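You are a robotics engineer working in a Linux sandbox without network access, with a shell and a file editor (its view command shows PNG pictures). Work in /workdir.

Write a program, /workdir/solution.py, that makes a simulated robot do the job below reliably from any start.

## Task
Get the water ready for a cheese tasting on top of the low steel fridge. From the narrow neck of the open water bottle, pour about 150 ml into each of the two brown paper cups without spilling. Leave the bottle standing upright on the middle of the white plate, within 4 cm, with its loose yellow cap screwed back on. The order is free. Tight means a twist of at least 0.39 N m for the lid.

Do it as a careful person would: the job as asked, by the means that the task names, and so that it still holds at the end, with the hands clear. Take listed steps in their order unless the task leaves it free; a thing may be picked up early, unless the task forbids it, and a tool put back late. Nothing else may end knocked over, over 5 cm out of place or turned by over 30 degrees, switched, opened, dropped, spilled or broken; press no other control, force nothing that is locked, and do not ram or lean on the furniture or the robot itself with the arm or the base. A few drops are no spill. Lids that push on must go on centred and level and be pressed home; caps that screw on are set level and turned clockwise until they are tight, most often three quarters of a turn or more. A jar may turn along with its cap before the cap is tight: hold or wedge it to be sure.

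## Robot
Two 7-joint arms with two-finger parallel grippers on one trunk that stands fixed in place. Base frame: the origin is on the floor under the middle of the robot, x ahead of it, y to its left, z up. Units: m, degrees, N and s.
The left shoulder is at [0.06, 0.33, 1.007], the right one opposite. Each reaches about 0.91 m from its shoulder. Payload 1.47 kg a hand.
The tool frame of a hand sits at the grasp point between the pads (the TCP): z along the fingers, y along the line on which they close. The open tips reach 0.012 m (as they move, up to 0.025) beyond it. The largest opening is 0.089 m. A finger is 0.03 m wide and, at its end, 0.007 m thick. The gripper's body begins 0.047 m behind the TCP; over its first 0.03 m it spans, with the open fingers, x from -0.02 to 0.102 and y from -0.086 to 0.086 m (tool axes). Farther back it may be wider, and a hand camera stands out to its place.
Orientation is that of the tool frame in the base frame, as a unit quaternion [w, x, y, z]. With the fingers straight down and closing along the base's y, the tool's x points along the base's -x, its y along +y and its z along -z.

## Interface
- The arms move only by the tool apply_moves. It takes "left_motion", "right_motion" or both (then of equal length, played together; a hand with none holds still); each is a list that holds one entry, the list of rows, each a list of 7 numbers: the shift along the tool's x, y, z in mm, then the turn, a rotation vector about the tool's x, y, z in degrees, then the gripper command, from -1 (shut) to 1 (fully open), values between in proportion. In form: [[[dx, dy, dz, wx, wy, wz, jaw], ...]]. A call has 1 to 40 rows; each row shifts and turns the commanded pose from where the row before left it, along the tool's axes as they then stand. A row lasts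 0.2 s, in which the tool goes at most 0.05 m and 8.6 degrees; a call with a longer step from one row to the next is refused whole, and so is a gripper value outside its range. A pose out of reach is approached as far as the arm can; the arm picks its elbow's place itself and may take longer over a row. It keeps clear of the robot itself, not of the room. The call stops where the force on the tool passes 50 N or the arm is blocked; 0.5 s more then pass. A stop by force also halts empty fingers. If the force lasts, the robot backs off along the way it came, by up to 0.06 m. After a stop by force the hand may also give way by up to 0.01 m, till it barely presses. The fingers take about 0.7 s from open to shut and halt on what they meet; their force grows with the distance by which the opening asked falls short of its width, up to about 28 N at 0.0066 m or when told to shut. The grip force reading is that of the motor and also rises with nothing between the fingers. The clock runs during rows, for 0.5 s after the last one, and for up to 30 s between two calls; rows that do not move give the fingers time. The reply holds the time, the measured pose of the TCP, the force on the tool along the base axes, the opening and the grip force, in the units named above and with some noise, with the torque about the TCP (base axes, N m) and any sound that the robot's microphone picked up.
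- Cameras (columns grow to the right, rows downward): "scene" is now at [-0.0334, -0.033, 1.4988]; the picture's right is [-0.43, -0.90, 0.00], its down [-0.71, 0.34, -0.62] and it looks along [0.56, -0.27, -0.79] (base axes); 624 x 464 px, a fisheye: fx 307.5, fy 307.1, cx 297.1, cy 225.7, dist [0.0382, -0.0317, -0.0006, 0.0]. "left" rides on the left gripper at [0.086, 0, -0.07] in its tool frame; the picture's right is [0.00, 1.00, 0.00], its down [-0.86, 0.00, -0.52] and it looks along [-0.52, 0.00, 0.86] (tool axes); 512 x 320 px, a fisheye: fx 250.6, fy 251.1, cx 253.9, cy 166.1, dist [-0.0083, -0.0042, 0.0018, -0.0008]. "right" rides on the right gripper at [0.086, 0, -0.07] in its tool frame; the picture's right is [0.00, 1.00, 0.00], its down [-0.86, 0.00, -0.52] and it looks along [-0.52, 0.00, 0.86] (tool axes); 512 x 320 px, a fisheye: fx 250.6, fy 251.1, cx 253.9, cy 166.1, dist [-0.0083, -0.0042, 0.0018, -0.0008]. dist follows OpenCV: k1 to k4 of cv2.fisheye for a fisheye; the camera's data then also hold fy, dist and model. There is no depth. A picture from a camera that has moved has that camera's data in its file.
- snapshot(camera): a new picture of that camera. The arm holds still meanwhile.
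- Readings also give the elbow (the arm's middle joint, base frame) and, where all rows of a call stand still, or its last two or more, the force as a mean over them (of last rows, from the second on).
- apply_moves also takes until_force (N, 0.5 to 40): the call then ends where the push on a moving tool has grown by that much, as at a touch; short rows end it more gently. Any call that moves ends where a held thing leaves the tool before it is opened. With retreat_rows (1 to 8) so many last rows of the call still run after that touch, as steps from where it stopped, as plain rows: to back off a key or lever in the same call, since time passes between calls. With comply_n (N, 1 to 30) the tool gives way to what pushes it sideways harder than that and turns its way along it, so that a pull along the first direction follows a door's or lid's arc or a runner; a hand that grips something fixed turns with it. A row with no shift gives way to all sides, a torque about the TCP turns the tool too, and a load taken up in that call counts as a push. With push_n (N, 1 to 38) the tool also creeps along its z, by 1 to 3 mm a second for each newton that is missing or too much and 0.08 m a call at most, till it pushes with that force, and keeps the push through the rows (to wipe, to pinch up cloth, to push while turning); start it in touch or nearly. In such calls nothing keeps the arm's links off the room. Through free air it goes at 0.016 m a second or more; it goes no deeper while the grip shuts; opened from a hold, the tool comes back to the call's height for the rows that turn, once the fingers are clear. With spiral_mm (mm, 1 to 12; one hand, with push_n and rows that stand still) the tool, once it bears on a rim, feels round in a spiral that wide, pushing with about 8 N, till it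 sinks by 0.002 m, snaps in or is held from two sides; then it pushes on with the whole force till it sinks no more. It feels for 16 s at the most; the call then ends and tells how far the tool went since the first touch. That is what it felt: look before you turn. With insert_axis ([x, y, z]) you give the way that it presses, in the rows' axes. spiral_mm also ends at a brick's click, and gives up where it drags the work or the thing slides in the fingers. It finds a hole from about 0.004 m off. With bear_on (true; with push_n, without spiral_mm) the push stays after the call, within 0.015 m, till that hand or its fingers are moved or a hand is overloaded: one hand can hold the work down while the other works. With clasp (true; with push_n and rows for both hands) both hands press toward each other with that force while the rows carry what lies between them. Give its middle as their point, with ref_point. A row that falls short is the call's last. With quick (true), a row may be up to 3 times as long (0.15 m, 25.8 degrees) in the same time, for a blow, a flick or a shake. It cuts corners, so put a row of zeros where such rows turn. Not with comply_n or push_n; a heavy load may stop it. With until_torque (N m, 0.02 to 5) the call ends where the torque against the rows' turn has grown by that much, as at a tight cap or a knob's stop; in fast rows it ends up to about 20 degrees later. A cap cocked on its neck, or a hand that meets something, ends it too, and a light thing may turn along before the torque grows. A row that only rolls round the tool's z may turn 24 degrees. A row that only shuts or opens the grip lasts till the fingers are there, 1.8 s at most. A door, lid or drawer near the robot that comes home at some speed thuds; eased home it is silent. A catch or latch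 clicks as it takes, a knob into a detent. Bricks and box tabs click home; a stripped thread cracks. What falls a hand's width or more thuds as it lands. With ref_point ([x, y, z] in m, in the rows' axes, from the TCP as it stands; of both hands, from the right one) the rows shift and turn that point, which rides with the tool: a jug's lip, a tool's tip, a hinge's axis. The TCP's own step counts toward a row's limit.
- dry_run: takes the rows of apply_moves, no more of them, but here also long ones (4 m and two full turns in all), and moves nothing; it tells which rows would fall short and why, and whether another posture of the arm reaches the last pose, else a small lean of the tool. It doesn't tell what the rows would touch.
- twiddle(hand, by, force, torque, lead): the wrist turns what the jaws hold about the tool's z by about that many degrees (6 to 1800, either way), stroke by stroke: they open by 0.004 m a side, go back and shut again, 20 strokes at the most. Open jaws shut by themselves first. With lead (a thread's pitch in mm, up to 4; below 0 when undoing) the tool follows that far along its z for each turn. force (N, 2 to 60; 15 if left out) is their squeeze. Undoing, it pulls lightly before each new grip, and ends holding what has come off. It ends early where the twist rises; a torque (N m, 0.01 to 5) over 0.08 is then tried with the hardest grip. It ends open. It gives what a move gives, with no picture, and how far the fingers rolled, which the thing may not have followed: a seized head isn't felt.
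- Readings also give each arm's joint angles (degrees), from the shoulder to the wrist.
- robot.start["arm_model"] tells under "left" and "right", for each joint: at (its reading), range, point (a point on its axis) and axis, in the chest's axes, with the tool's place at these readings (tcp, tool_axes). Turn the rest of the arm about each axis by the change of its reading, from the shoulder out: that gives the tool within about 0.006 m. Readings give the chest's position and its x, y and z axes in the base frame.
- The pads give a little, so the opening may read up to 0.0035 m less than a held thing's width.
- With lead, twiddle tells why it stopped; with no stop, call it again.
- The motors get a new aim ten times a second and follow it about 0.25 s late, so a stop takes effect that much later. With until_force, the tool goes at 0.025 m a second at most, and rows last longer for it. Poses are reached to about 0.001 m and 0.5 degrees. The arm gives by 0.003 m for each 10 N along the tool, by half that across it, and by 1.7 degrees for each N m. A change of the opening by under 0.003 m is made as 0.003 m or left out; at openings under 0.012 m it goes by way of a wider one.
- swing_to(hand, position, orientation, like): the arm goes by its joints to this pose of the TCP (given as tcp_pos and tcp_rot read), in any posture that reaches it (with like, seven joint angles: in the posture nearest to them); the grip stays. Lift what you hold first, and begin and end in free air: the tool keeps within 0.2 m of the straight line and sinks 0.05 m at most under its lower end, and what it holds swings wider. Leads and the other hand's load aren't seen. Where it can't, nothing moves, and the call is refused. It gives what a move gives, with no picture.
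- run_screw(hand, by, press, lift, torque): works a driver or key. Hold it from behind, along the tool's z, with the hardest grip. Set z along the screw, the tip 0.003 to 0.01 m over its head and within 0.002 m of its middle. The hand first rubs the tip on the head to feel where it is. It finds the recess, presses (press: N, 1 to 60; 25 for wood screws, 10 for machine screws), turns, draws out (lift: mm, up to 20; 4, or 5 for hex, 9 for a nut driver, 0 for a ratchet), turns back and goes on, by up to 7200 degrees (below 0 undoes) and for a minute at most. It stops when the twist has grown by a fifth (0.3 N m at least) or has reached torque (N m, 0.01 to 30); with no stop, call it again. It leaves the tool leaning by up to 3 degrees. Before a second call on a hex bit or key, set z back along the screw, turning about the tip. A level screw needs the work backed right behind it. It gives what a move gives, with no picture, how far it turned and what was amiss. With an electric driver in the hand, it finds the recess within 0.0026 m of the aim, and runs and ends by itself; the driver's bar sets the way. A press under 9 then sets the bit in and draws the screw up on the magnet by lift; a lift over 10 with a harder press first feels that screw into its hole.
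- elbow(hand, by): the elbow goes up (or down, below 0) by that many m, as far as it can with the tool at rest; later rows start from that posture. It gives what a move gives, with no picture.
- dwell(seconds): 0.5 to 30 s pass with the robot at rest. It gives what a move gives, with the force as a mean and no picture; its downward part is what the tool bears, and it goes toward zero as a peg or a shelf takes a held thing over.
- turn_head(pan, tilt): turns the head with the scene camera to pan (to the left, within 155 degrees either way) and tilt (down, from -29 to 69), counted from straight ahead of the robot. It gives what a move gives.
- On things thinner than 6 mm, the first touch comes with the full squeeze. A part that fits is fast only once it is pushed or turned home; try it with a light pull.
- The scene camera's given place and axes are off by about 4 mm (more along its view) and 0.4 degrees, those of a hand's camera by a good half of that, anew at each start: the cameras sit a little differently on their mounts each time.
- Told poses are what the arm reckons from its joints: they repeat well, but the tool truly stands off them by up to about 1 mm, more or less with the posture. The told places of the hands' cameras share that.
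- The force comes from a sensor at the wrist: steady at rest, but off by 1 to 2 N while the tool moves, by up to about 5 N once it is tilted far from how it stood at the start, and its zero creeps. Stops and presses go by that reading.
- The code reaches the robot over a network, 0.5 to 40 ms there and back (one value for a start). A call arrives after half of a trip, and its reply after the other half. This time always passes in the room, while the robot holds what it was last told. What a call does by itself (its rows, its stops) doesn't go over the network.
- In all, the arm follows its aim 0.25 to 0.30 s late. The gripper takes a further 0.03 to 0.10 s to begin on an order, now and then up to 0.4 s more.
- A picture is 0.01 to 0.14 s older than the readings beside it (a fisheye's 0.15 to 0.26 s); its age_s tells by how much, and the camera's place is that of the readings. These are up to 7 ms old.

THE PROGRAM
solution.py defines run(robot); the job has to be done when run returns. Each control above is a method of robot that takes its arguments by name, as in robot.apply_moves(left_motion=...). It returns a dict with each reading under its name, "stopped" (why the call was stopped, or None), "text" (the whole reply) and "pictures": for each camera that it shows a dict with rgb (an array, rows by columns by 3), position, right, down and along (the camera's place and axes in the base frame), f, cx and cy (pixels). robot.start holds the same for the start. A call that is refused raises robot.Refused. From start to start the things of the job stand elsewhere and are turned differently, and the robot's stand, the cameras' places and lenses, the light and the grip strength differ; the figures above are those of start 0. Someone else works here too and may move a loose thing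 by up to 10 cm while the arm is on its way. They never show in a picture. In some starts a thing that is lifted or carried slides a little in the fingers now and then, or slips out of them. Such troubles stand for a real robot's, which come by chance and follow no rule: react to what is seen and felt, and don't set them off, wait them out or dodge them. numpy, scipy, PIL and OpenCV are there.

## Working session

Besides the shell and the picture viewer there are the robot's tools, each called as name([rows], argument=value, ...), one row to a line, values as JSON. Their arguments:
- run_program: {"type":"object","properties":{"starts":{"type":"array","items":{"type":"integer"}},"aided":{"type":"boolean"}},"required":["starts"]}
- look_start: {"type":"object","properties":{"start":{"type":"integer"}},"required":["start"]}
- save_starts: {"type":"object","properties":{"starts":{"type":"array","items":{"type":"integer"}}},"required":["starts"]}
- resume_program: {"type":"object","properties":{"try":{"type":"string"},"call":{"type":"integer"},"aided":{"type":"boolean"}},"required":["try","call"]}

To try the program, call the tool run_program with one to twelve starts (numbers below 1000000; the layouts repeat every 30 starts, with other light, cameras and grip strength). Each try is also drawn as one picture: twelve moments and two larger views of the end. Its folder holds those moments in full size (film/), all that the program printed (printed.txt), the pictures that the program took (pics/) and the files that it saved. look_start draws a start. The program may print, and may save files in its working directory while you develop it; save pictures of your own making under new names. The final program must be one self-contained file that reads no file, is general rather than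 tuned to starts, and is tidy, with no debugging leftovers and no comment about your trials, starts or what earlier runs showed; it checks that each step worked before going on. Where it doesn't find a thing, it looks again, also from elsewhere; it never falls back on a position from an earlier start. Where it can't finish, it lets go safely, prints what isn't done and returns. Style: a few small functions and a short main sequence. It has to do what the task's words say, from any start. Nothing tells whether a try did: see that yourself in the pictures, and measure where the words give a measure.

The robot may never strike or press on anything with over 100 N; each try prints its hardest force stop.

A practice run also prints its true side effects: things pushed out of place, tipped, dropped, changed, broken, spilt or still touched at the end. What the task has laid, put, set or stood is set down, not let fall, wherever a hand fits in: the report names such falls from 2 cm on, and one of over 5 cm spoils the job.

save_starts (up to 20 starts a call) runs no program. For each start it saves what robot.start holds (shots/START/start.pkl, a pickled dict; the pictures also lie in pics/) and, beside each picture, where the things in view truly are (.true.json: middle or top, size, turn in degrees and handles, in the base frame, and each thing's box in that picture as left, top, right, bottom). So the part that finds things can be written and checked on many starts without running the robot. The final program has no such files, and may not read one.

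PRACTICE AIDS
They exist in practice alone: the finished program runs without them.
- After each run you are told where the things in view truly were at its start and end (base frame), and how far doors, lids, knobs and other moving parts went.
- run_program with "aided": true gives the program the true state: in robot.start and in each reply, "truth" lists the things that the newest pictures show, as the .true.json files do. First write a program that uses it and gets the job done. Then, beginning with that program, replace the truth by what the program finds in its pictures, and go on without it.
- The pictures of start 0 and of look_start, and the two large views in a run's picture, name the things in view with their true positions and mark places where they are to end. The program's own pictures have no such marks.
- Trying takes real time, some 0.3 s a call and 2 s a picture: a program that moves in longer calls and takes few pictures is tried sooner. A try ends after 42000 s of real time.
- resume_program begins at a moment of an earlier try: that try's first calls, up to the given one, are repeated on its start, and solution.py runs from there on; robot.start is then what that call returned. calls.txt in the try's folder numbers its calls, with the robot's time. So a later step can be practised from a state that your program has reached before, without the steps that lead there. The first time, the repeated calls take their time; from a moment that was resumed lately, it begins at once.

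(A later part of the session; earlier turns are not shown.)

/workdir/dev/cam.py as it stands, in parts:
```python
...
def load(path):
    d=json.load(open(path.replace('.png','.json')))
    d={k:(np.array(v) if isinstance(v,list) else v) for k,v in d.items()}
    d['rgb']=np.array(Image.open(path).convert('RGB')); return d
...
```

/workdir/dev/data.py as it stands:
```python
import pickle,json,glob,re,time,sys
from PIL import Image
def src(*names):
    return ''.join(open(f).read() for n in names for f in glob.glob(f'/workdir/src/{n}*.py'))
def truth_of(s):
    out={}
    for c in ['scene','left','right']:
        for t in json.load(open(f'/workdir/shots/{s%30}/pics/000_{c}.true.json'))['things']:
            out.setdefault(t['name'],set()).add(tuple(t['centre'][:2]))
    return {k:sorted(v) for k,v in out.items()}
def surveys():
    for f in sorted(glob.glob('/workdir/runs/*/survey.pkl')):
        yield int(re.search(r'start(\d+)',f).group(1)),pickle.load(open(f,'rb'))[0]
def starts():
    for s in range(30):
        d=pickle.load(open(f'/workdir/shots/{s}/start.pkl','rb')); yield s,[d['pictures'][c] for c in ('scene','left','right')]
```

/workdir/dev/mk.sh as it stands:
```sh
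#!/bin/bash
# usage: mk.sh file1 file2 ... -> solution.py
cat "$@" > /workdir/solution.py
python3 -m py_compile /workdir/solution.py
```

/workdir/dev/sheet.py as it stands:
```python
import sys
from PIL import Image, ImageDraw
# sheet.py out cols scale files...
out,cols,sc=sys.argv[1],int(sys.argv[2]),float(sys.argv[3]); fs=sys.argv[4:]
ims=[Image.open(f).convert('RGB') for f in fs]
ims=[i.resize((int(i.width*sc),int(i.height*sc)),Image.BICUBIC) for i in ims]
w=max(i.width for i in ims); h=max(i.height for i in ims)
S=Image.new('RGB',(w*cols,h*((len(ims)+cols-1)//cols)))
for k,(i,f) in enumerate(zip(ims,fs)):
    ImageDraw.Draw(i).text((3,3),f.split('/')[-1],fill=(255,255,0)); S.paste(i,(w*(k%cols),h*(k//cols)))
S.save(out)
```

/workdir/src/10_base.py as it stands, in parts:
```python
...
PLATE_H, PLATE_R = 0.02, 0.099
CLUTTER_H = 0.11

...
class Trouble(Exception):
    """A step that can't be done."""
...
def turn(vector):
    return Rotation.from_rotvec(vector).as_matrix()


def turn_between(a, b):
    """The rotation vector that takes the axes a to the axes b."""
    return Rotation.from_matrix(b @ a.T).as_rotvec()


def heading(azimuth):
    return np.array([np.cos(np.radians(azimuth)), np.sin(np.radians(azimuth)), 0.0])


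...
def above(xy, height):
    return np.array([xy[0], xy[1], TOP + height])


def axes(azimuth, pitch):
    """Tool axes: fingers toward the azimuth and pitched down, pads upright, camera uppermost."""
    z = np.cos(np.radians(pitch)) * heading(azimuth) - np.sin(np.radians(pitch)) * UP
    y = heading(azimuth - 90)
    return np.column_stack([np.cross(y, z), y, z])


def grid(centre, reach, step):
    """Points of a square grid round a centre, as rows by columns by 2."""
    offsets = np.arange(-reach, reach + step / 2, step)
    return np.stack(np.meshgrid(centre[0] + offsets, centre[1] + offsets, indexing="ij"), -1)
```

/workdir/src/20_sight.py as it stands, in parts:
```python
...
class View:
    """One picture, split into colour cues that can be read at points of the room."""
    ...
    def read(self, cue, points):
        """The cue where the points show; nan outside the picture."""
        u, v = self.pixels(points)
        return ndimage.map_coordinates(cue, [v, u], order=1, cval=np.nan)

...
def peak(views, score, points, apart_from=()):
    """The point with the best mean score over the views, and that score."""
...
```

```bash
cd /workdir && cat > /tmp/lay.py <<'E'
import sys; sys.path.insert(0,'dev')
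from data import *
for s in range(30):
    T=truth_of(s); print(s,{k[-6:]:v for k,v in T.items()})
E
python /tmp/lay.py; python - <<'E'
import pickle
d=pickle.load(open('/workdir/shots/0/start.pkl','rb'))
print({k:v for k,v in d.items() if k not in ('pictures','text')})
E
```

```text
0 {'bottle': [(0.837, 0.019)], 'er cup': [(0.581, -0.381), (0.649, -0.131)], ' plate': [(0.528, 0.202)]}
1 {'bottle': [(0.522, 0.086)], 'er cup': [(0.459, -0.28), (0.663, 0.03)], ' plate': [(0.463, 0.288)], 'switch': [(0.601, 0.25)], 'dial': [(0.642, -0.22)]}
2 {'bottle': [(0.522, 0.099)], 'er cup': [(0.543, -0.026), (0.843, 0.045)], ' plate': [(0.572, 0.407)]}
3 {'bottle': [(0.504, -0.033)], 'er cup': [(0.515, -0.175), (0.669, -0.113)], ' plate': [(0.523, 0.328)]}
4 {'bottle': [(0.474, 0.03)], 'er cup': [(0.479, -0.124), (0.691, -0.044)], ' plate': [(0.548, 0.316)]}
5 {'bottle': [(0.46, -0.073)], 'er cup': [(0.491, -0.321), (0.665, -0.12)], ' plate': [(0.556, 0.111)]}
6 {'bottle': [(0.578, 0.118)], 'er cup': [(0.504, -0.03), (0.666, -0.088)], ' plate': [(0.527, 0.284)]}
7 {'bottle': [(0.767, -0.015)], 'er cup': [(0.536, -0.03), (0.612, -0.256)], ' plate': [(0.535, 0.416)]}
8 {'bottle': [(0.677, -0.016)], 'er cup': [(0.538, -0.093), (0.8, -0.124)], ' plate': [(0.526, 0.241)]}
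9 {'bottle': [(0.493, 0.186)], 'er cup': [(0.511, -0.326), (0.691, -0.08)], ' plate': [(0.551, 0.369)]}
10 {'bottle': [(0.508, -0.08)], 'er cup': [(0.527, -0.231), (0.688, -0.132)], ' plate': [(0.551, 0.242)]}
11 {'bottle': [(0.59, 0.052)], 'er cup': [(0.507, -0.295), (0.574, -0.058)], ' plate': [(0.505, 0.322)]}
12 {'bottle': [(0.432, -0.007)], 'er cup': [(0.417, -0.13), (0.624, -0.363)], ' plate': [(0.485, 0.242)]}
13 {'bottle': [(0.695, 0.029)], 'er cup': [(0.709, -0.111), (0.732, -0.25)], ' plate': [(0.596, 0.265)]}
14 {'bottle': [(0.564, 0.118)], 'er cup': [(0.531, -0.26), (0.643, -0.275)], ' plate': [(0.511, 0.3)]}
15 {'bottle': [(0.667, -0.043)], 'er cup': [(0.487, -0.198), (0.811, -0.175)], ' plate': [(0.532, 0.341)]}
16 {'bottle': [(0.527, -0.084)], 'er cup': [(0.474, -0.247), (0.696, -0.126)], ' plate': [(0.563, 0.296)]}
17 {'bottle': [(0.546, -0.045)], 'er cup': [(0.438, -0.077), (0.751, -0.078)], ' plate': [(0.59, 0.37)]}
18 {'bottle': [(0.622, -0.07)], 'er cup': [(0.537, -0.209), (0.741, -0.043)], ' plate': [(0.532, 0.369)]}
19 {'bottle': [(0.592, -0.065)], 'er cup': [(0.464, -0.361), (0.735, -0.054)], ' plate': [(0.533, 0.3)]}
20 {'bottle': [(0.472, -0.06)], 'er cup': [(0.534, -0.206), (0.602, 0.026)], ' plate': [(0.58, 0.201)]}
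21 {'bottle': [(0.771, 0.097)], 'er cup': [(0.579, -0.325), (0.713, -0.092)], ' plate': [(0.525, 0.287)]}
22 {'bottle': [(0.474, 0.054)], 'er cup': [(0.48, -0.064), (0.755, -0.132)], ' plate': [(0.461, 0.3)], 'switch': [(0.61, 0.25)]}
23 {'bottle': [(0.503, 0.077)], 'er cup': [(0.472, -0.176), (0.728, 0.161)], ' plate': [(0.545, 0.389)]}
24 {'bottle': [(0.472, 0.148)], 'er cup': [(0.562, -0.035), (0.623, -0.342)], ' plate': [(0.534, 0.319)], 'switch': [(0.659, 0.256)]}
25 {'bottle': [(0.485, 0.099)], 'er cup': [(0.509, -0.147), (0.684, -0.028)], ' plate': [(0.526, 0.309)]}
26 {'bottle': [(0.425, 0.034)], 'er cup': [(0.431, -0.303), (0.585, -0.372)], ' plate': [(0.538, 0.229)]}
27 {'bottle': [(0.501, -0.085)], 'er cup': [(0.702, -0.107), (0.843, -0.182)], ' plate': [(0.539, 0.343)]}
28 {'bottle': [(0.496, -0.189)], 'er cup': [(0.526, -0.36), (0.622, -0.14)], ' plate': [(0.484, 0.309)]}
29 {'bottle': [(0.806, 0.078)], 'er cup': [(0.556, -0.268), (0.842, -0.044)], ' plate': [(0.539, 0.383)]}
{'stopped': None, 'clock': 0.0, 'left_tcp_pos': [0.379, 0.0998, 1.1936], 'left_tcp_rot': [-0.001, 0.0, 1.0, 0.0], 'left_contact_force': [0.0, 0.0, 0.0], 'left_moment': [0.0, 0.0, 0.0], 'left_grip_width': 0.0887, 'left_finger_force': 0.0, 'left_joint angles': [50.0, -11.6, -11.8, 91.3, -2.4, 100.1, -141.9], 'left_elbow': [0.0631, 0.344, 1.304], 'right_tcp_pos': [0.293, -0.1282, 1.3098], 'right_tcp_rot': [-0.001, -0.001, 1.0, 0.0], 'right_contact_force': [0.0, 0.0, 0.0], 'right_moment': [0.0, 0.0, 0.0], 'right_grip_width': 0.0887, 'right_finger_force': 0.1, 'right_joint angles': [40.2, -12.4, 0.5, 69.3, 0.2, 123.2, -139.3], 'right_elbow': [0.051, -0.3371, 1.3041], 'chest position': [-0.0001, 0.0001, 1.0071], 'chest axes': [[1.0, -0.0002, 0.0], [0.0002, 1.0, 0.0], [0.0, 0.0, 1.0]], 'head pan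, tilt': [-25.7, 51.8], 'arm_model': {'left': {'at': [50.05, -11.62, -11.8, 91.29, -2.39, 100.14, -141.91], 'range': [[-175.0, 175.0], [-116.0, 118.0], [-175.0, 175.0], [-3.0, 181.0], [-175.0, 175.0], [-95.0, 178.0], [-175.0, 175.0]], 'point': [[0.06, 0.33, 0.0], [0.06, 0.33, 0.0], [0.0221, 0.3752, 0.287], [0.0627, 0.3435, 0.2973], [0.3195, 0.1465, 0.4335], [0.3195, 0.1465, 0.4335], [0.3792, 0.0997, 0.3364]], 'axis': [[0.0, 0.0, -1.0], [0.7666, 0.6421, 0.0], [0.1293, -0.1544, -0.9795], [0.6218, 0.7821, -0.0412], [-0.7752, 0.6071, -0.175], [0.6166, 0.7873, -0.0001], [0.0009, -0.0006, 1.0]], 'slides': [False, False, False, False, False, False, False], 'tcp': [0.3791, 0.0998, 0.1866], 'tool_axes': [[-1.0, -0.0003, 0.0009], [-0.0003, 1.0, 0.0006], [-0.0009, 0.0006, -1.0]]}, 'right': {'at': [40.16, -12.44, 0.51, 69.3, 0.2, 123.19, -139.3], 'range': [[-175.0, 175.0], [-116.0, 118.0], [-175.0, 175.0], [-3.0, 181.0], [-175.0, 175.0], [-95.0, 178.0], [-175.0, 175.0]], 'point': [[0.06, -0.33, 0.0], [0.06, -0.33, 0.0], [0.0118, -0.3707, 0.2861], [0.0506, -0.3373, 0.2974], [0.2357, -0.1777, 0.5496], [0.2357, -0.1777, 0.5496], [0.2932, -0.128, 0.4525]], 'axis': [[0.0, 0.0, 1.0], [-0.6449, 0.7643, 0.0], [-0.1646, -0.1389, 0.9765], [-0.6516, 0.7586, -0.0019], [0.6345, 0.5464, 0.5466], [-0.653, 0.7574, 0.001], [-0.0014, 0.0001, -1.0]], 'slides': [False, False, False, False, False, False, False], 'tcp': [0.293, -0.128, 0.3027], 'tool_axes': [[-1.0, -0.0013, 0.0014], [-0.0013, 1.0, 0.0001], [-0.0014, 0.0001, -1.0]]}}}
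```

```bash
cd /workdir && python - <<'E'
s=open('src/10_base.py').read()
s=s.replace('''def grid(centre, reach, step):''','''class Pose:
    """A place with axes, in the base frame."""

    def __init__(self, position, frame):
        self.position, self.axes = np.array(position, float), frame

    def moved(self, shift):
        return Pose(self.position + shift, self.axes)

    def turned(self, vector, about):
        return Pose(about + turn(vector) @ (self.position - about), turn(vector) @ self.axes)

    def point(self, local):
        return self.position + np.asarray(local) @ self.axes.T

    def local(self, point):
        return (point - self.position) @ self.axes

    def toward(self, other, share):
        return Pose(self.position + share * (other.position - self.position),
                    turn(share * turn_between(self.axes, other.axes)) @ self.axes)

    def gap(self, other):
        """Metres and degrees to the other pose."""
        return (np.linalg.norm(other.position - self.position),
                np.degrees(np.linalg.norm(turn_between(self.axes, other.axes))))


def grid(centre, reach, step):''')
open('src/10_base.py','w').write(s)
E
cat > src/30_arm.py <<'E'


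# ---------------------------------------------------------------- arms

class Hand:
    """One arm with its gripper and camera; both hands share one dict of the latest readings."""

    def __init__(self, robot, side, readings):
        self.robot, self.side, self.readings = robot, side, readings
        self.opening = WIDE

    def __getitem__(self, name):
        return self.readings[f"{self.side}_{name}"]

    def call(self, control, **arguments):
        self.readings.update(getattr(self.robot, control)(**arguments))

    @property
    def pose(self):
        return Pose(self["tcp_pos"], Rotation.from_quat(np.roll(self["tcp_rot"], -1)).as_matrix())

    def rows(self, poses, speed):
        """Rows that lead straight from pose to pose and end with one at rest."""
        track = [self.pose]
        for goal in poses:
            metres, degrees = track[-1].gap(goal)
            count = int(max(metres / 0.04, degrees / 8) / speed) + 1
            track += [track[-1].toward(goal, k / count) for k in range(1, count + 1)]
        return [[*(1000 * a.local(b.position)).tolist(), *np.degrees(turn_between(a.axes, b.axes) @ a.axes).tolist(),
                 2 * self.opening / WIDE - 1] for a, b in zip(track, track[1:] + track[-1:])]

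    def play(self, rows, **options):
        """Whether the rows ran to their end."""
        for first in range(0, len(rows), 40):
            self.call("apply_moves", **{f"{self.side}_motion": [rows[first:first + 40]]}, **options)
            if self.readings["stopped"]:
                return False
        return True

    def go(self, *poses, speed=1.0):
        done = self.play(self.rows(poses, speed))
        metres, degrees = self.pose.gap(poses[-1])
        if not done or metres > 0.008 or degrees > 4:
            raise Trouble(f"the {self.side} arm did not get to its place")

    def feel(self, pose, force):
        """Creep toward the pose; whether something was touched on the way."""
        return not self.play(self.rows([pose], 0.06), until_force=force)

    def grip(self, opening):
        self.opening = opening
        self.play([[0, 0, 0, 0, 0, 0, 2 * opening / WIDE - 1]])

    def look(self):
        return View(self.robot.snapshot(camera=self.side)["pictures"][self.side])
E
sed -i 's/^CLUTTER_H = 0.11/CLUTTER_H = 0.11\nWIDE = 0.089/' src/10_base.py
cat > dev/dbg.py <<'E'


import time, pickle
KNOWN = {}
np.set_printoptions(precision=4, suppress=True, linewidth=200)
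class Spy:
    def __init__(s, robot):
        s.r = robot; s.start = robot.start; s.Refused = robot.Refused; s.note(robot.start); s.n = 0; s.last = dict(robot.start)
    def note(s, r):
        for n in set(t['name'] for t in r.get('truth', [])): KNOWN[n] = [t for t in r['truth'] if t['name'] == n]
    def __getattr__(s, name):
        def f(**kw):
            t = time.time(); r = getattr(s.r, name)(**kw); s.note(r); s.n += 1; s.last.update(r)
            open('timing.txt', 'a').write(f"{s.n} {name} clock {s.last['clock']} real {time.time()-t:.1f} {r.get('stopped')}\n")
            return r
        return f
def tr(name):
    return [{k: v for k, v in t.items() if k not in ('box', 'name', 'size')} for t in KNOWN.get(name, [])]
def trc(name, k=0): return np.array(KNOWN[name][k]['centre'])
def st(h):
    r = h.readings
    ex = [l for l in r['text'].split('\n') if not l.startswith(('left_', 'right_', 'chest', 'head', 'clock'))]
    return (r['clock'], h['tcp_pos'], 'F', h['contact_force'], 'M', h['moment'], 'w', h['grip_width'], h['finger_force'], r['stopped'], ex)
E
cat > dev/e6.py <<'E'
def run(robot):
    robot=Spy(robot); rd=dict(robot.start); L=Hand(robot,'left',rd); R=Hand(robot,'right',rd)
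    b=trc('water bottle')
    L.call('turn_head',pan=0,tilt=45)
    for h,sg in ((L,1),(R,-1)):
        h.go(Pose([0.36,sg*0.27,1.27],h.pose.axes),Pose([0.38,sg*0.29,1.27],axes(-sg*100,80)),Pose([0.40,sg*0.31,1.27],axes(-sg*20,28)))
        print(h['joint angles'])
    V=[L.look(),R.look(),View(robot.snapshot(camera='scene')['pictures']['scene'])]
    L.go(Pose([0.40,0.15,1.27],axes(-10,28))); V.append(L.look())
    cap,s=peak(V,cap_score,grid((0.7,0.07),0.2,0.004)); print(cap,s,tr('lid'))
    for z in (500,50):
        d=robot.dry_run(right_motion=[[[0,0,z,0,0,0,1]]]); print({k:v for k,v in d.items() if k not in('truth',)})
    L.opening=0.052
    A=axes(-30,90)
    L.go(Pose(above(cap,0.22),A)); L.look(); print(tr('lid'),L['joint angles'])
    L.go(Pose(above(cap,0.12),A)); L.look(); print(tr('lid'))
    if 'lid' in KNOWN: cap=trc('lid')[:2]
    L.go(Pose(above(cap,0.06),A)); L.look()
    print(L.feel(Pose(above(cap,0.0275),A),5),st(L)); L.look()
    L.grip(0.027); print(st(L)); L.look()
    L.go(Pose(above(cap,0.30),A)); L.look(); print(tr('lid'),st(L))
    A=axes(15,5); g=Pose(above(b,0.118)-0.004*A[:,2],A)
    R.go(g.moved([-0.04,0,0.16])); R.look()
    R.go(g.moved([-0.02,0,0.03]),g,speed=0.5); R.look(); R.grip(0.05); print(st(R)); R.look()
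    b=trc('water bottle'); print(tr('water bottle'))
    A=axes(15,90)
    L.go(Pose(above(b,0.213+0.0275+0.05),A)); L.look(); R.look(); print(st(L),L['joint angles'])
    L.go(Pose(above(b,0.213+0.0275+0.01),A),speed=0.4); L.look(); R.look(); print(st(L),tr('lid'),tr('water bottle'))
    print('SET',L.feel(Pose(above(b,0.213+0.0275-0.016),A),4),st(L)); L.look(); R.look(); print(tr('lid'))
    L.call('twiddle',hand='left',by=720,force=15,torque=0.5,lead=3); print('TW',st(L),st(R)); L.look(); R.look(); print(tr('lid'),tr('water bottle'))
E
dev/mk.sh src/10_base.py src/20_sight.py src/30_arm.py dev/dbg.py dev/e6.py
```

```text
(no output)
```

run_program(starts=[4], aided=true)

```text
start 4: the program crashed; ended at 19 s after 11 calls; force stops 0; side effects: none; picture: runs/010_start4/film.png
truly, at the start (base frame, m): water bottle middle [0.474, 0.03, 0.976], turned 27.0 degrees; paper cup middle [0.691, -0.044, 0.926], turned 35.0 degrees; paper cup middle [0.479, -0.124, 0.926], turned -31.0 degrees; tasting plate middle [0.548, 0.316, 0.88], turned -27.0 degrees
truly, at the end (base frame, m): water bottle middle [0.474, 0.03, 0.976], turned 27.0 degrees; paper cup middle [0.691, -0.044, 0.926], turned 35.0 degrees; paper cup middle [0.479, -0.124, 0.926], turned -31.0 degrees; tasting plate middle [0.548, 0.316, 0.88], turned -27.0 degrees; lid middle [0.71, 0.07, 0.876], turned -90.0 degrees; sandwich middle [0.897, 0.063, 0.892], turned -90.0 degrees; sandwich press lid middle [0.823, 0.363, 0.963], turned to -0.0 degrees (shut 0.0, open 100.0); dial middle [0.75, -0.217, 0.918], turned to 0.0 degrees (shut 0.0, open 355.0); kitchen timer middle [0.75, -0.217, 0.887], turned -90.0 degrees; sandwich press middle [0.846, 0.363, 0.904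], turned -90.0 degrees; box of cream crackers middle [1.02, 0.083, 0.932], turned -90.0 degrees; ramekin middle [0.86, -0.247, 0.893], turned -90.0 degrees
truly, parts that move: sandwich press lid turns from 0 (shut) to 100 (open) degrees: -0 at the start, -0 to -0 on the way, -0 at the end; dial turns from 0 (shut) to 355 (open) degrees: 0 at the start, 0 to 0 on the way, 0 at the end
[-5.1, -60.5, -2.2, 140.5, 31.8, 45.8, -38.0]
[-5.2, -60.4, -2.2, 140.4, 31.7, 46.0, -37.9]
[0.716 0.07 ] 0.6072954 []
{'stopped': None, 'text': 'every row is in reach', 'every row is in reach': '', 'pictures': {}}
{'stopped': None, 'text': 'every row is in reach', 'every row is in reach': '', 'pictures': {}}
Traceback (most recent call last):
  File "solution.py", line 295, in run
    L.go(Pose(above(cap,0.22),A)); L.look(); print(tr('lid'),L['joint angles'])
    ~~~~^^^^^^^^^^^^^^^^^^^^^^^^^
  File "solution.py", line 246, in go
    raise Trouble(f"the {self.side} arm did not get to its place")
<run_path>.Trouble: the left arm did not get to its place
```

```bash
cd /workdir && cat runs/010_start4/calls.txt | cut -c1-200; cat > dev/e6.py <<'E'
def cap_pose(xy,h,az,pitch):
    A=axes(az,pitch)
    corner=0.0245*A[:,2]-0.015*A[:,0]
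    return Pose(above(xy,h+0.002)-corner-0.008*heading(az),A)
def run(robot):
    robot=Spy(robot); rd=dict(robot.start); L=Hand(robot,'left',rd); R=Hand(robot,'right',rd)
    b=trc('water bottle')
    L.call('turn_head',pan=0,tilt=45)
    for h,sg in ((L,1),(R,-1)):
        h.go(Pose([0.36,sg*0.27,1.27],h.pose.axes),Pose([0.38,sg*0.29,1.27],axes(-sg*100,80)),Pose([0.40,sg*0.31,1.27],axes(-sg*20,28)))
    cap=np.array([0.71,0.07])
    for rows in ([[0,0,700,0,0,0,1]],[[0,0,50,0,0,0,1],[0,0,0,0,0,170,1],[0,0,0,0,0,170,1]],[[0,0,-400,0,0,0,1]]):
        d=robot.dry_run(right_motion=[rows]); print({k:v for k,v in d.items() if k not in('truth',)})
    L.opening=0.052
    P=lambda xy,h,az=-25:cap_pose(xy,h,az,65)
    L.go(P(cap,0.26).moved([-0.08,0.05,0]),P(cap,0.16)); L.look(); print(tr('lid'),L['joint angles'])
    L.go(P(cap,0.09)); L.look(); print(tr('lid'))
    L.go(P(cap,0.03)); L.look()
    print(L.feel(P(cap,0),5),st(L)); L.look()
    L.grip(0.027); print(st(L)); L.look()
    L.go(P(cap,0.15),P(cap,0.28).moved([-0.08,0.05,0])); L.look(); print(tr('lid'),st(L))
    A=axes(15,5); g=Pose(above(b,0.118)-0.004*A[:,2],A)
    R.go(g.moved([-0.04,0,0.16])); R.look()
    R.go(g.moved([-0.02,0,0.03]),g,speed=0.5); R.look(); R.grip(0.05); print(st(R)); R.look()
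    b=trc('water bottle'); print(tr('water bottle'))
    L.go(P(b,0.263,-50)); L.look(); R.look(); print(st(L),L['joint angles'])
    L.go(P(b,0.223,-50),speed=0.4); L.look(); R.look(); print(st(L),tr('lid'),tr('water bottle'))
    print('SET',L.feel(P(b,0.197,-50),4),st(L)); L.look(); R.look(); print(tr('lid'))
    L.grip(0.05); L.look(); R.look(); print(tr('lid'))
    L.go(L.pose.moved([0,0,0.03]),Pose(above(b,0.27),axes(15,90))); L.look(); print(L['joint angles'])
    L.go(Pose(above(b,0.228),axes(15,90)),speed=0.3); L.look(); R.look(); print(tr('lid'))
    L.call('twiddle',hand='left',by=720,force=15,torque=0.5,lead=3); print('TW',st(L),st(R)); L.look(); R.look(); print(tr('lid'),tr('water bottle'))
E
dev/mk.sh src/10_base.py src/20_sight.py src/30_arm.py dev/dbg.py dev/e6.py
```

```text
1 1.2 s turn_head
2 7.6 s apply_moves
3 14.0 s apply_moves
4 14.0 s snapshot
5 14.1 s snapshot
6 14.1 s snapshot
7 15.7 s apply_moves
8 15.8 s snapshot
9 15.9 s dry_run
10 15.9 s dry_run
11 18.7 s apply_moves
```

run_program(starts=[4], aided=true)

```text
start 4: the program ran to its end; ended at 73 s after 44 calls; force stops 0; side effects: water bottle is still touched; picture: runs/011_start4/film.png
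truly, at the start (base frame, m): water bottle middle [0.474, 0.03, 0.976], turned 27.0 degrees; paper cup middle [0.691, -0.044, 0.926], turned 35.0 degrees; paper cup middle [0.479, -0.124, 0.926], turned -31.0 degrees; tasting plate middle [0.548, 0.316, 0.88], turned -27.0 degrees
truly, at the end (base frame, m): water bottle middle [0.473, 0.03, 0.977], turned 30.0 degrees; paper cup middle [0.691, -0.044, 0.926], turned 35.0 degrees; paper cup middle [0.479, -0.124, 0.926], turned -31.0 degrees; tasting plate middle [0.548, 0.316, 0.88], turned -27.0 degrees; lid middle [0.474, 0.03, 1.08], turned -22.0 degrees; sandwich press switch middle [0.709, 0.253, 0.898], turned to -7.0 degrees (shut -7.0, open 7.0); dial middle [0.75, -0.217, 0.918], turned to 0.0 degrees (shut 0.0, open 355.0); kitchen timer middle [0.75, -0.217, 0.887], turned -90.0 degrees; sandwich middle [0.897, 0.063, 0.892], turned -90.0 degrees
truly, parts that move: dial turns from 0 (shut) to 355 (open) degrees: 0 at the start, 0 to 0 on the way, 0 at the end; sandwich press lid turns from 0 (shut) to 100 (open) degrees: -0 at the start, -0 to -0 on the way, -0 at the end; sandwich press switch turns from -7 (shut) to 7 (open) degrees: -7 at the start, -7 to -7 on the way, -7 at the end
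.0, 0.0, 0.0], 'M', [-0.01, 0.01, -0.01], 'w', 0.0316, 16.6, None, ["left joints allow a turn about the tool's z of: [170.0, -180.0]"])
(34.9, [0.4705, 0.0286, 0.9885], 'F', [1.5, -1.2, 1.7], 'M', [-0.03, -0.26, 0.13], 'w', 0.0569, 17.2, None, ["right joints allow a turn about the tool's z of: [180.0, -170.0]"])
[{'centre': [0.475, 0.03, 0.977], 'yaw': 28.0, 'tilt': 0, 'foot_top_z': [0.87, 1.083]}]
(36.7, [0.4724, 0.0329, 1.1632], 'F', [0.1, 0.0, -0.1], 'M', [0.0, 0.01, -0.01], 'w', 0.0316, 16.4, None, ["left joints allow a turn about the tool's z of: [150.0, -230.0]"]) [-2.8, -14.0, 30.7, 105.6, 17.4, 63.7, -25.6]
(38.2, [0.4718, 0.0336, 1.1236], 'F', [0.4, 0.0, -0.2], 'M', [0.01, 0.04, -0.02], 'w', 0.0316, 17.1, None, ["left joints allow a turn about the tool's z of: [150.0, -230.0]"]) [{'centre': [0.475, 0.03, 1.098], 'yaw': -114.0, 'tilt': 0, 'foot_top_z': [1.092, 1.105]}] [{'centre': [0.475, 0.03, 0.977], 'yaw': 28.0, 'tilt': 0, 'foot_top_z': [0.87, 1.083]}]
SET True (40.6, [0.4717, 0.0337, 1.1084], 'F', [-0.3, 0.6, 0.4], 'M', [-0.06, -0.01, 0.01], 'w', 0.0316, 16.5, "stopped in row 9 (left hand): the force on the tool changed by as much as was asked; the commanded pose now lies on the row's line, as far along as the tool got", ["left joints allow a turn about the tool's z of: [150.0, -230.0]", "stopped in row 9 (left hand): the force on the tool changed by as much as was asked; the commanded pose now lies on the row's line, as far along as the tool got"])
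[{'centre': [0.474, 0.03, 1.083], 'yaw': -114.0, 'tilt': 0, 'foot_top_z': [1.076, 1.09]}]
[{'centre': [0.475, 0.03, 1.083], 'yaw': -114.0, 'tilt': 0, 'foot_top_z': [1.076, 1.09]}]
[-1.2, 12.8, 44.6, 76.4, -8.8, 94.7, 56.8]
[{'centre': [0.475, 0.03, 1.083], 'yaw': -114.0, 'tilt': 0, 'foot_top_z': [1.076, 1.09]}]
TW (72.6, [0.475, 0.0293, 1.0951], 'F', [0.4, -0.1, 0.3], 'M', [0.02, 0.05, -0.01], 'w', 0.0464, 0.1, 'the twist at the wrist rose to the torque asked for', ['fingers rolled: 266.0', 'strokes: 4', 'stopped: the twist at the wrist rose to the torque asked for']) (72.6, [0.4706, 0.0286, 0.988], 'F', [0.8, -0.5, -0.8], 'M', [-0.02, -0.08, 0.13], 'w', 0.0562, 18.0, 'the twist at the wrist rose to the torque asked for', ['fingers rolled: 266.0', 'strokes: 4', 'stopped: the twist at the wrist rose to the torque asked for'])
[{'centre': [0.474, 0.03, 1.08], 'yaw': -22.0, 'tilt': 0, 'foot_top_z': [1.074, 1.087]}] [{'centre': [0.473, 0.03, 0.977], 'yaw': 30.0, 'tilt': 0, 'foot_top_z': [0.87, 1.083]}]
```

```bash
cd /workdir && head -20 runs/011_start4/printed.txt | cut -c1-900; ls runs/011_start4/pics/*.png | tr '\n' ' '; python dev/sheet.py view/a.png 4 0.75 $(ls runs/011_start4/pics/*.png | grep -v 000_ )
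```

```text
{'stopped': None, 'text': 'right hand would fall short: row 1 (row 1: the arm is stretched; short by 0.057 m and 0.0 degrees; no clear posture reaches the last pose from here)', 'right hand would fall short': 'row 1 (row 1: the arm is stretched; short by 0.057 m and 0.0 degrees; no clear posture reaches the last pose from here)', 'pictures': {}}
{'stopped': None, 'text': 'right hand would fall short: row 3 (row 3: joint 7 at its end (1 is at the shoulder); short by 0.0 m and 98.0 degrees; another posture of the arm reaches the last pose)', 'right hand would fall short': 'row 3 (row 3: joint 7 at its end (1 is at the shoulder); short by 0.0 m and 98.0 degrees; another posture of the arm reaches the last pose)', 'pictures': {}}
{'stopped': None, 'text': 'every row is in reach', 'every row is in reach': '', 'pictures': {}}
[{'centre': [0.71, 0.07, 0.876], 'yaw': -90.0, 'tilt': 0, 'foot_top_z': [0.87, 0.883]}] [0.8, 27.3, 27.9, 77.3, -14.8, 53.5, 4.5]
[{'centre': [0.71, 0.07, 0.876], 'yaw': -90.0, 'tilt': 0, 'foot_top_z': [0.87, 0.883]}]
False (23.3, [0.706, 0.0725, 0.9014], 'F', [-0.2, 0.1, 0.2], 'M', [0.0, -0.02, 0.01], 'w', 0.0519, 0.1, None, ["left joints allow a turn about the tool's z of: [200.0, -210.0]"])
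(25.0, [0.7061, 0.0724, 0.9016], 'F', [-0.1, 0.1, 0.3], 'M', [0.0, -0.01, 0.0], 'w', 0.0316, 17.0, None, ["left joints allow a turn about the tool's z of: [200.0, -210.0]"])
[{'centre': [0.629, 0.119, 1.156], 'yaw': -90.0, 'tilt': 0, 'foot_top_z': [1.15, 1.163]}] (27.7, [0.6242, 0.1212, 1.1815], 'F', [0.0, 0.0, 0.0], 'M', [-0.01, 0.01, -0.01], 'w', 0.0316, 16.6, None, ["left joints allow a turn about the tool's z of: [170.0, -180.0]"])
(34.9, [0.4705, 0.0286, 0.9885], 'F', [1.5, -1.2, 1.7], 'M', [-0.03, -0.26, 0.13], 'w', 0.0569, 17.2, None, ["right joints allow a turn about the tool's z of: [180.0, -170.0]"])
[{'centre': [0.475, 0.03, 0.977], 'yaw': 28.0, 'tilt': 0, 'foot_top_z': [0.87, 1.083]}]
(36.7, [0.4724, 0.0329, 1.1632], 'F', [0.1, 0.0, -0.1], 'M', [0.0, 0.01, -0.01], 'w', 0.0316, 16.4, None, ["left joints allow a turn about the tool's z of: [150.0, -230.0]"]) [-2.8, -14.0, 30.7, 105.6, 17.4, 63.7, -25.6]
(38.2, [0.4718, 0.0336, 1.1236], 'F', [0.4, 0.0, -0.2], 'M', [0.01, 0.04, -0.02], 'w', 0.0316, 17.1, None, ["left joints allow a turn about the tool's z of: [150.0, -230.0]"]) [{'centre': [0.475, 0.03, 1.098], 'yaw': -114.0, 'tilt': 0, 'foot_top_z': [1.092, 1.105]}] [{'centre': [0.475, 0.03, 0.977], 'yaw': 28.0, 'tilt': 0, 'foot_top_z': [0.87, 1.083]}]
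SET True (40.6, [0.4717, 0.0337, 1.1084], 'F', [-0.3, 0.6, 0.4], 'M', [-0.06, -0.01, 0.01], 'w', 0.0316, 16.5, "stopped in row 9 (left hand): the force on the tool changed by as much as was asked; the commanded pose now lies on the row's line, as far along as the tool got", ["left joints allow a turn about the tool's z of: [150.0, -230.0]", "stopped in row 9 (left hand): the force on the tool changed by as much as was asked; the commanded pose now lies on the row's line, as far along as the tool got"])
[{'centre': [0.474, 0.03, 1.083], 'yaw': -114.0, 'tilt': 0, 'foot_top_z': [1.076, 1.09]}]
[{'centre': [0.475, 0.03, 1.083], 'yaw': -114.0, 'tilt': 0, 'foot_top_z': [1.076, 1.09]}]
[-1.2, 12.8, 44.6, 76.4, -8.8, 94.7, 56.8]
[{'centre': [0.475, 0.03, 1.083], 'yaw': -114.0, 'tilt': 0, 'foot_top_z': [1.076, 1.09]}]
TW (72.6, [0.475, 0.0293, 1.0951], 'F', [0.4, -0.1, 0.3], 'M', [0.02, 0.05, -0.01], 'w', 0.0464, 0.1, 'the twist at the wrist rose to the torque asked for', ['fingers rolled: 266.0', 'strokes: 4', 'stopped: the twist at the wrist rose to the torque asked for']) (72.6, [0.4706, 0.0286, 0.988], 'F', [0.8, -0.5, -0.8], 'M', [-0.02, -0.08, 0.13], 'w', 0.0562, 18.0, 'the twist at the wrist rose to the torque asked for', ['fingers rolled: 266.0', 'strokes: 4', 'stopped: the twist at the wrist rose to the torque asked for'])
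[{'centre': [0.474, 0.03, 1.08], 'yaw': -22.0, 'tilt': 0, 'foot_top_z': [1.074, 1.087]}] [{'centre': [0.473, 0.03, 0.977], 'yaw': 30.0, 'tilt': 0, 'foot_top_z': [0.87, 1.083]}]
runs/011_start4/pics/000_left.png runs/011_start4/pics/000_right.png runs/011_start4/pics/000_scene.png runs/011_start4/pics/010_left.png runs/011_start4/pics/012_left.png runs/011_start4/pics/015_left.png runs/011_start4/pics/017_left.png runs/011_start4/pics/020_left.png runs/011_start4/pics/022_left.png runs/011_start4/pics/025_right.png runs/011_start4/pics/027_right.png runs/011_start4/pics/029_right.png runs/011_start4/pics/032_left.png runs/011_start4/pics/033_right.png runs/011_start4/pics/035_left.png runs/011_start4/pics/036_right.png runs/011_start4/pics/038_left.png runs/011_start4/pics/039_right.png runs/011_start4/pics/042_left.png runs/011_start4/pics/043_right.png runs/011_start4/pics/045_left.png runs/011_start4/pics/047_left.png runs/011_start4/pics/048_right.png runs/011_start4/pics/051_left.png runs/011_start4/pics/052_right.png 
```

View /workdir/view/a.png

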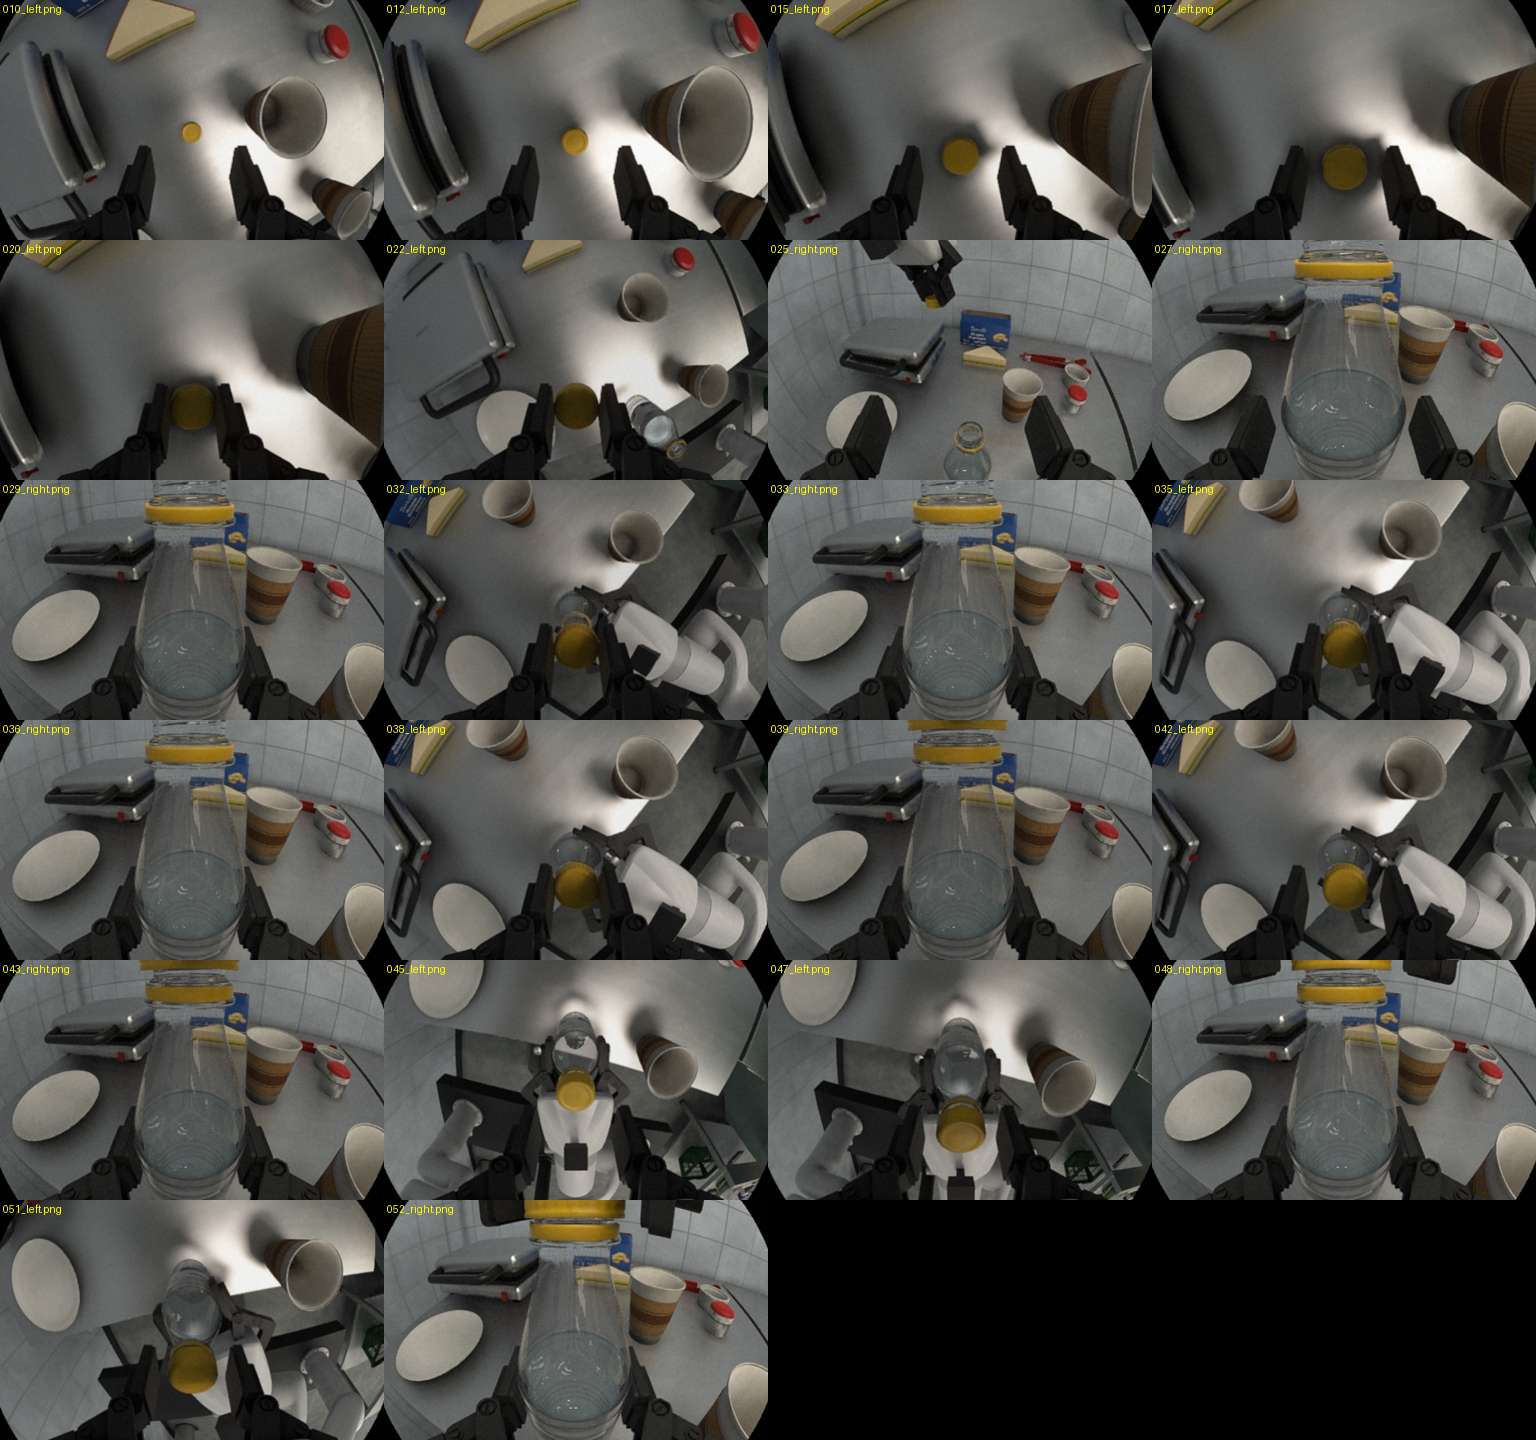

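```bash
cd /workdir && ls runs/006_start1/pics/*.png | xargs -n1 basename | tr '\n' ' '; cat runs/006_start1/printed.txt | cut -c1-260 | grep -v '^left\|^right\|^chest\|^head' ; P=runs/006_start1/pics; python dev/sheet.py view/a.png 3 1.0 $(ls $P/*_right.png | sed -n '3,11p')
```

```text
000_left.png 000_right.png 000_scene.png 005_right.png 065_right.png 083_right.png 101_right.png 105_right.png 122_right.png 139_right.png 144_right.png 160_right.png 177_right.png 181_right.png 197_right.png 214_right.png 218_right.png 233_right.png 250_right.png 254_right.png 269_right.png 285_right.png 290_right.png 305_right.png 324_right.png 328_left.png True [  2.485  26.489 -12.071  67.903  62.448  94.342 -97.376]
empty -0.333 [-0.4 -0.2 -0.5  0.  -0.4  0.  -0.4 -0.5 -0.5 -0.4 -0.4 -0.3]
0.0556 16.6
[-4.3] [-4.6, -4.5, -4.5, -4.1]
[-4.4] [-4.3, -4.5, -4.3, -4.4]
[-4.5] [-4.4, -4.6, -4.5, -4.6]
[-4.3] [-4.4, -4.3, -4.4, -4.5]
[-4.1] [-4.3, -4.3, -4.2, -4.3]
[-4.3] [-4.6, -4.4, -4.4, -4.3]
clock: 61.9
   up 88.8 -4.342 0.104
tilt 81 81.02 82 [-3.9, -3.7, -3.8, -3.6, -3.6, -3.7, -3.6, -3.5, -3.4, -3.5, -3.5, -3.4, -3.3] 12.1
   up 131.7 -3.85 0.119
tilt 84 83.68 84 [-3.6, -3.6, -3.5, -3.2, -3.4, -3.3, -3.1, -3.2, -3.1, -3.1, -3.2, -3.0, -3.1] 12.1
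   up 174.6 -3.1 0.115
tilt 86 85.85 86 [-3.0, -2.8, -2.8, -2.7, -2.8, -2.8, -2.8, -2.6, -2.7, -2.5, -2.6, -2.6, -2.5] 12.2
   up 218.0 -2.592 0.193
tilt 88 88.18 89 [-2.6, -2.4, -2.4, -2.5, -2.3, -2.4, -2.2, -2.2, -2.3, -2.1, -2.0, -2.0, -2.1] 12.2
   up 262.4 -2.217 0.146
tilt 90 90.12 90 [-2.2, -2.2, -2.1, -2.2, -2.0, -2.2, -2.1, -2.1, -2.1, -2.0, -2.0, -2.0, -1.8] 12.2
   up 306.5 -1.858 0.111
tilt 92 91.77 92 [-1.8, -1.8, -1.8, -1.5, -1.5, -1.7, -1.5, -1.8, -1.6, -1.8, -1.5, -1.6, -1.6] 12.2
   up 351.5 -1.692 0.15
empty -0.308 [-0.2 -0.3 -0.1 -0.4 -0.1 -0.3 -0.4 -0.2 -0.4 -0.2 -0.6 -0.5]
real 3093.554484128952
```

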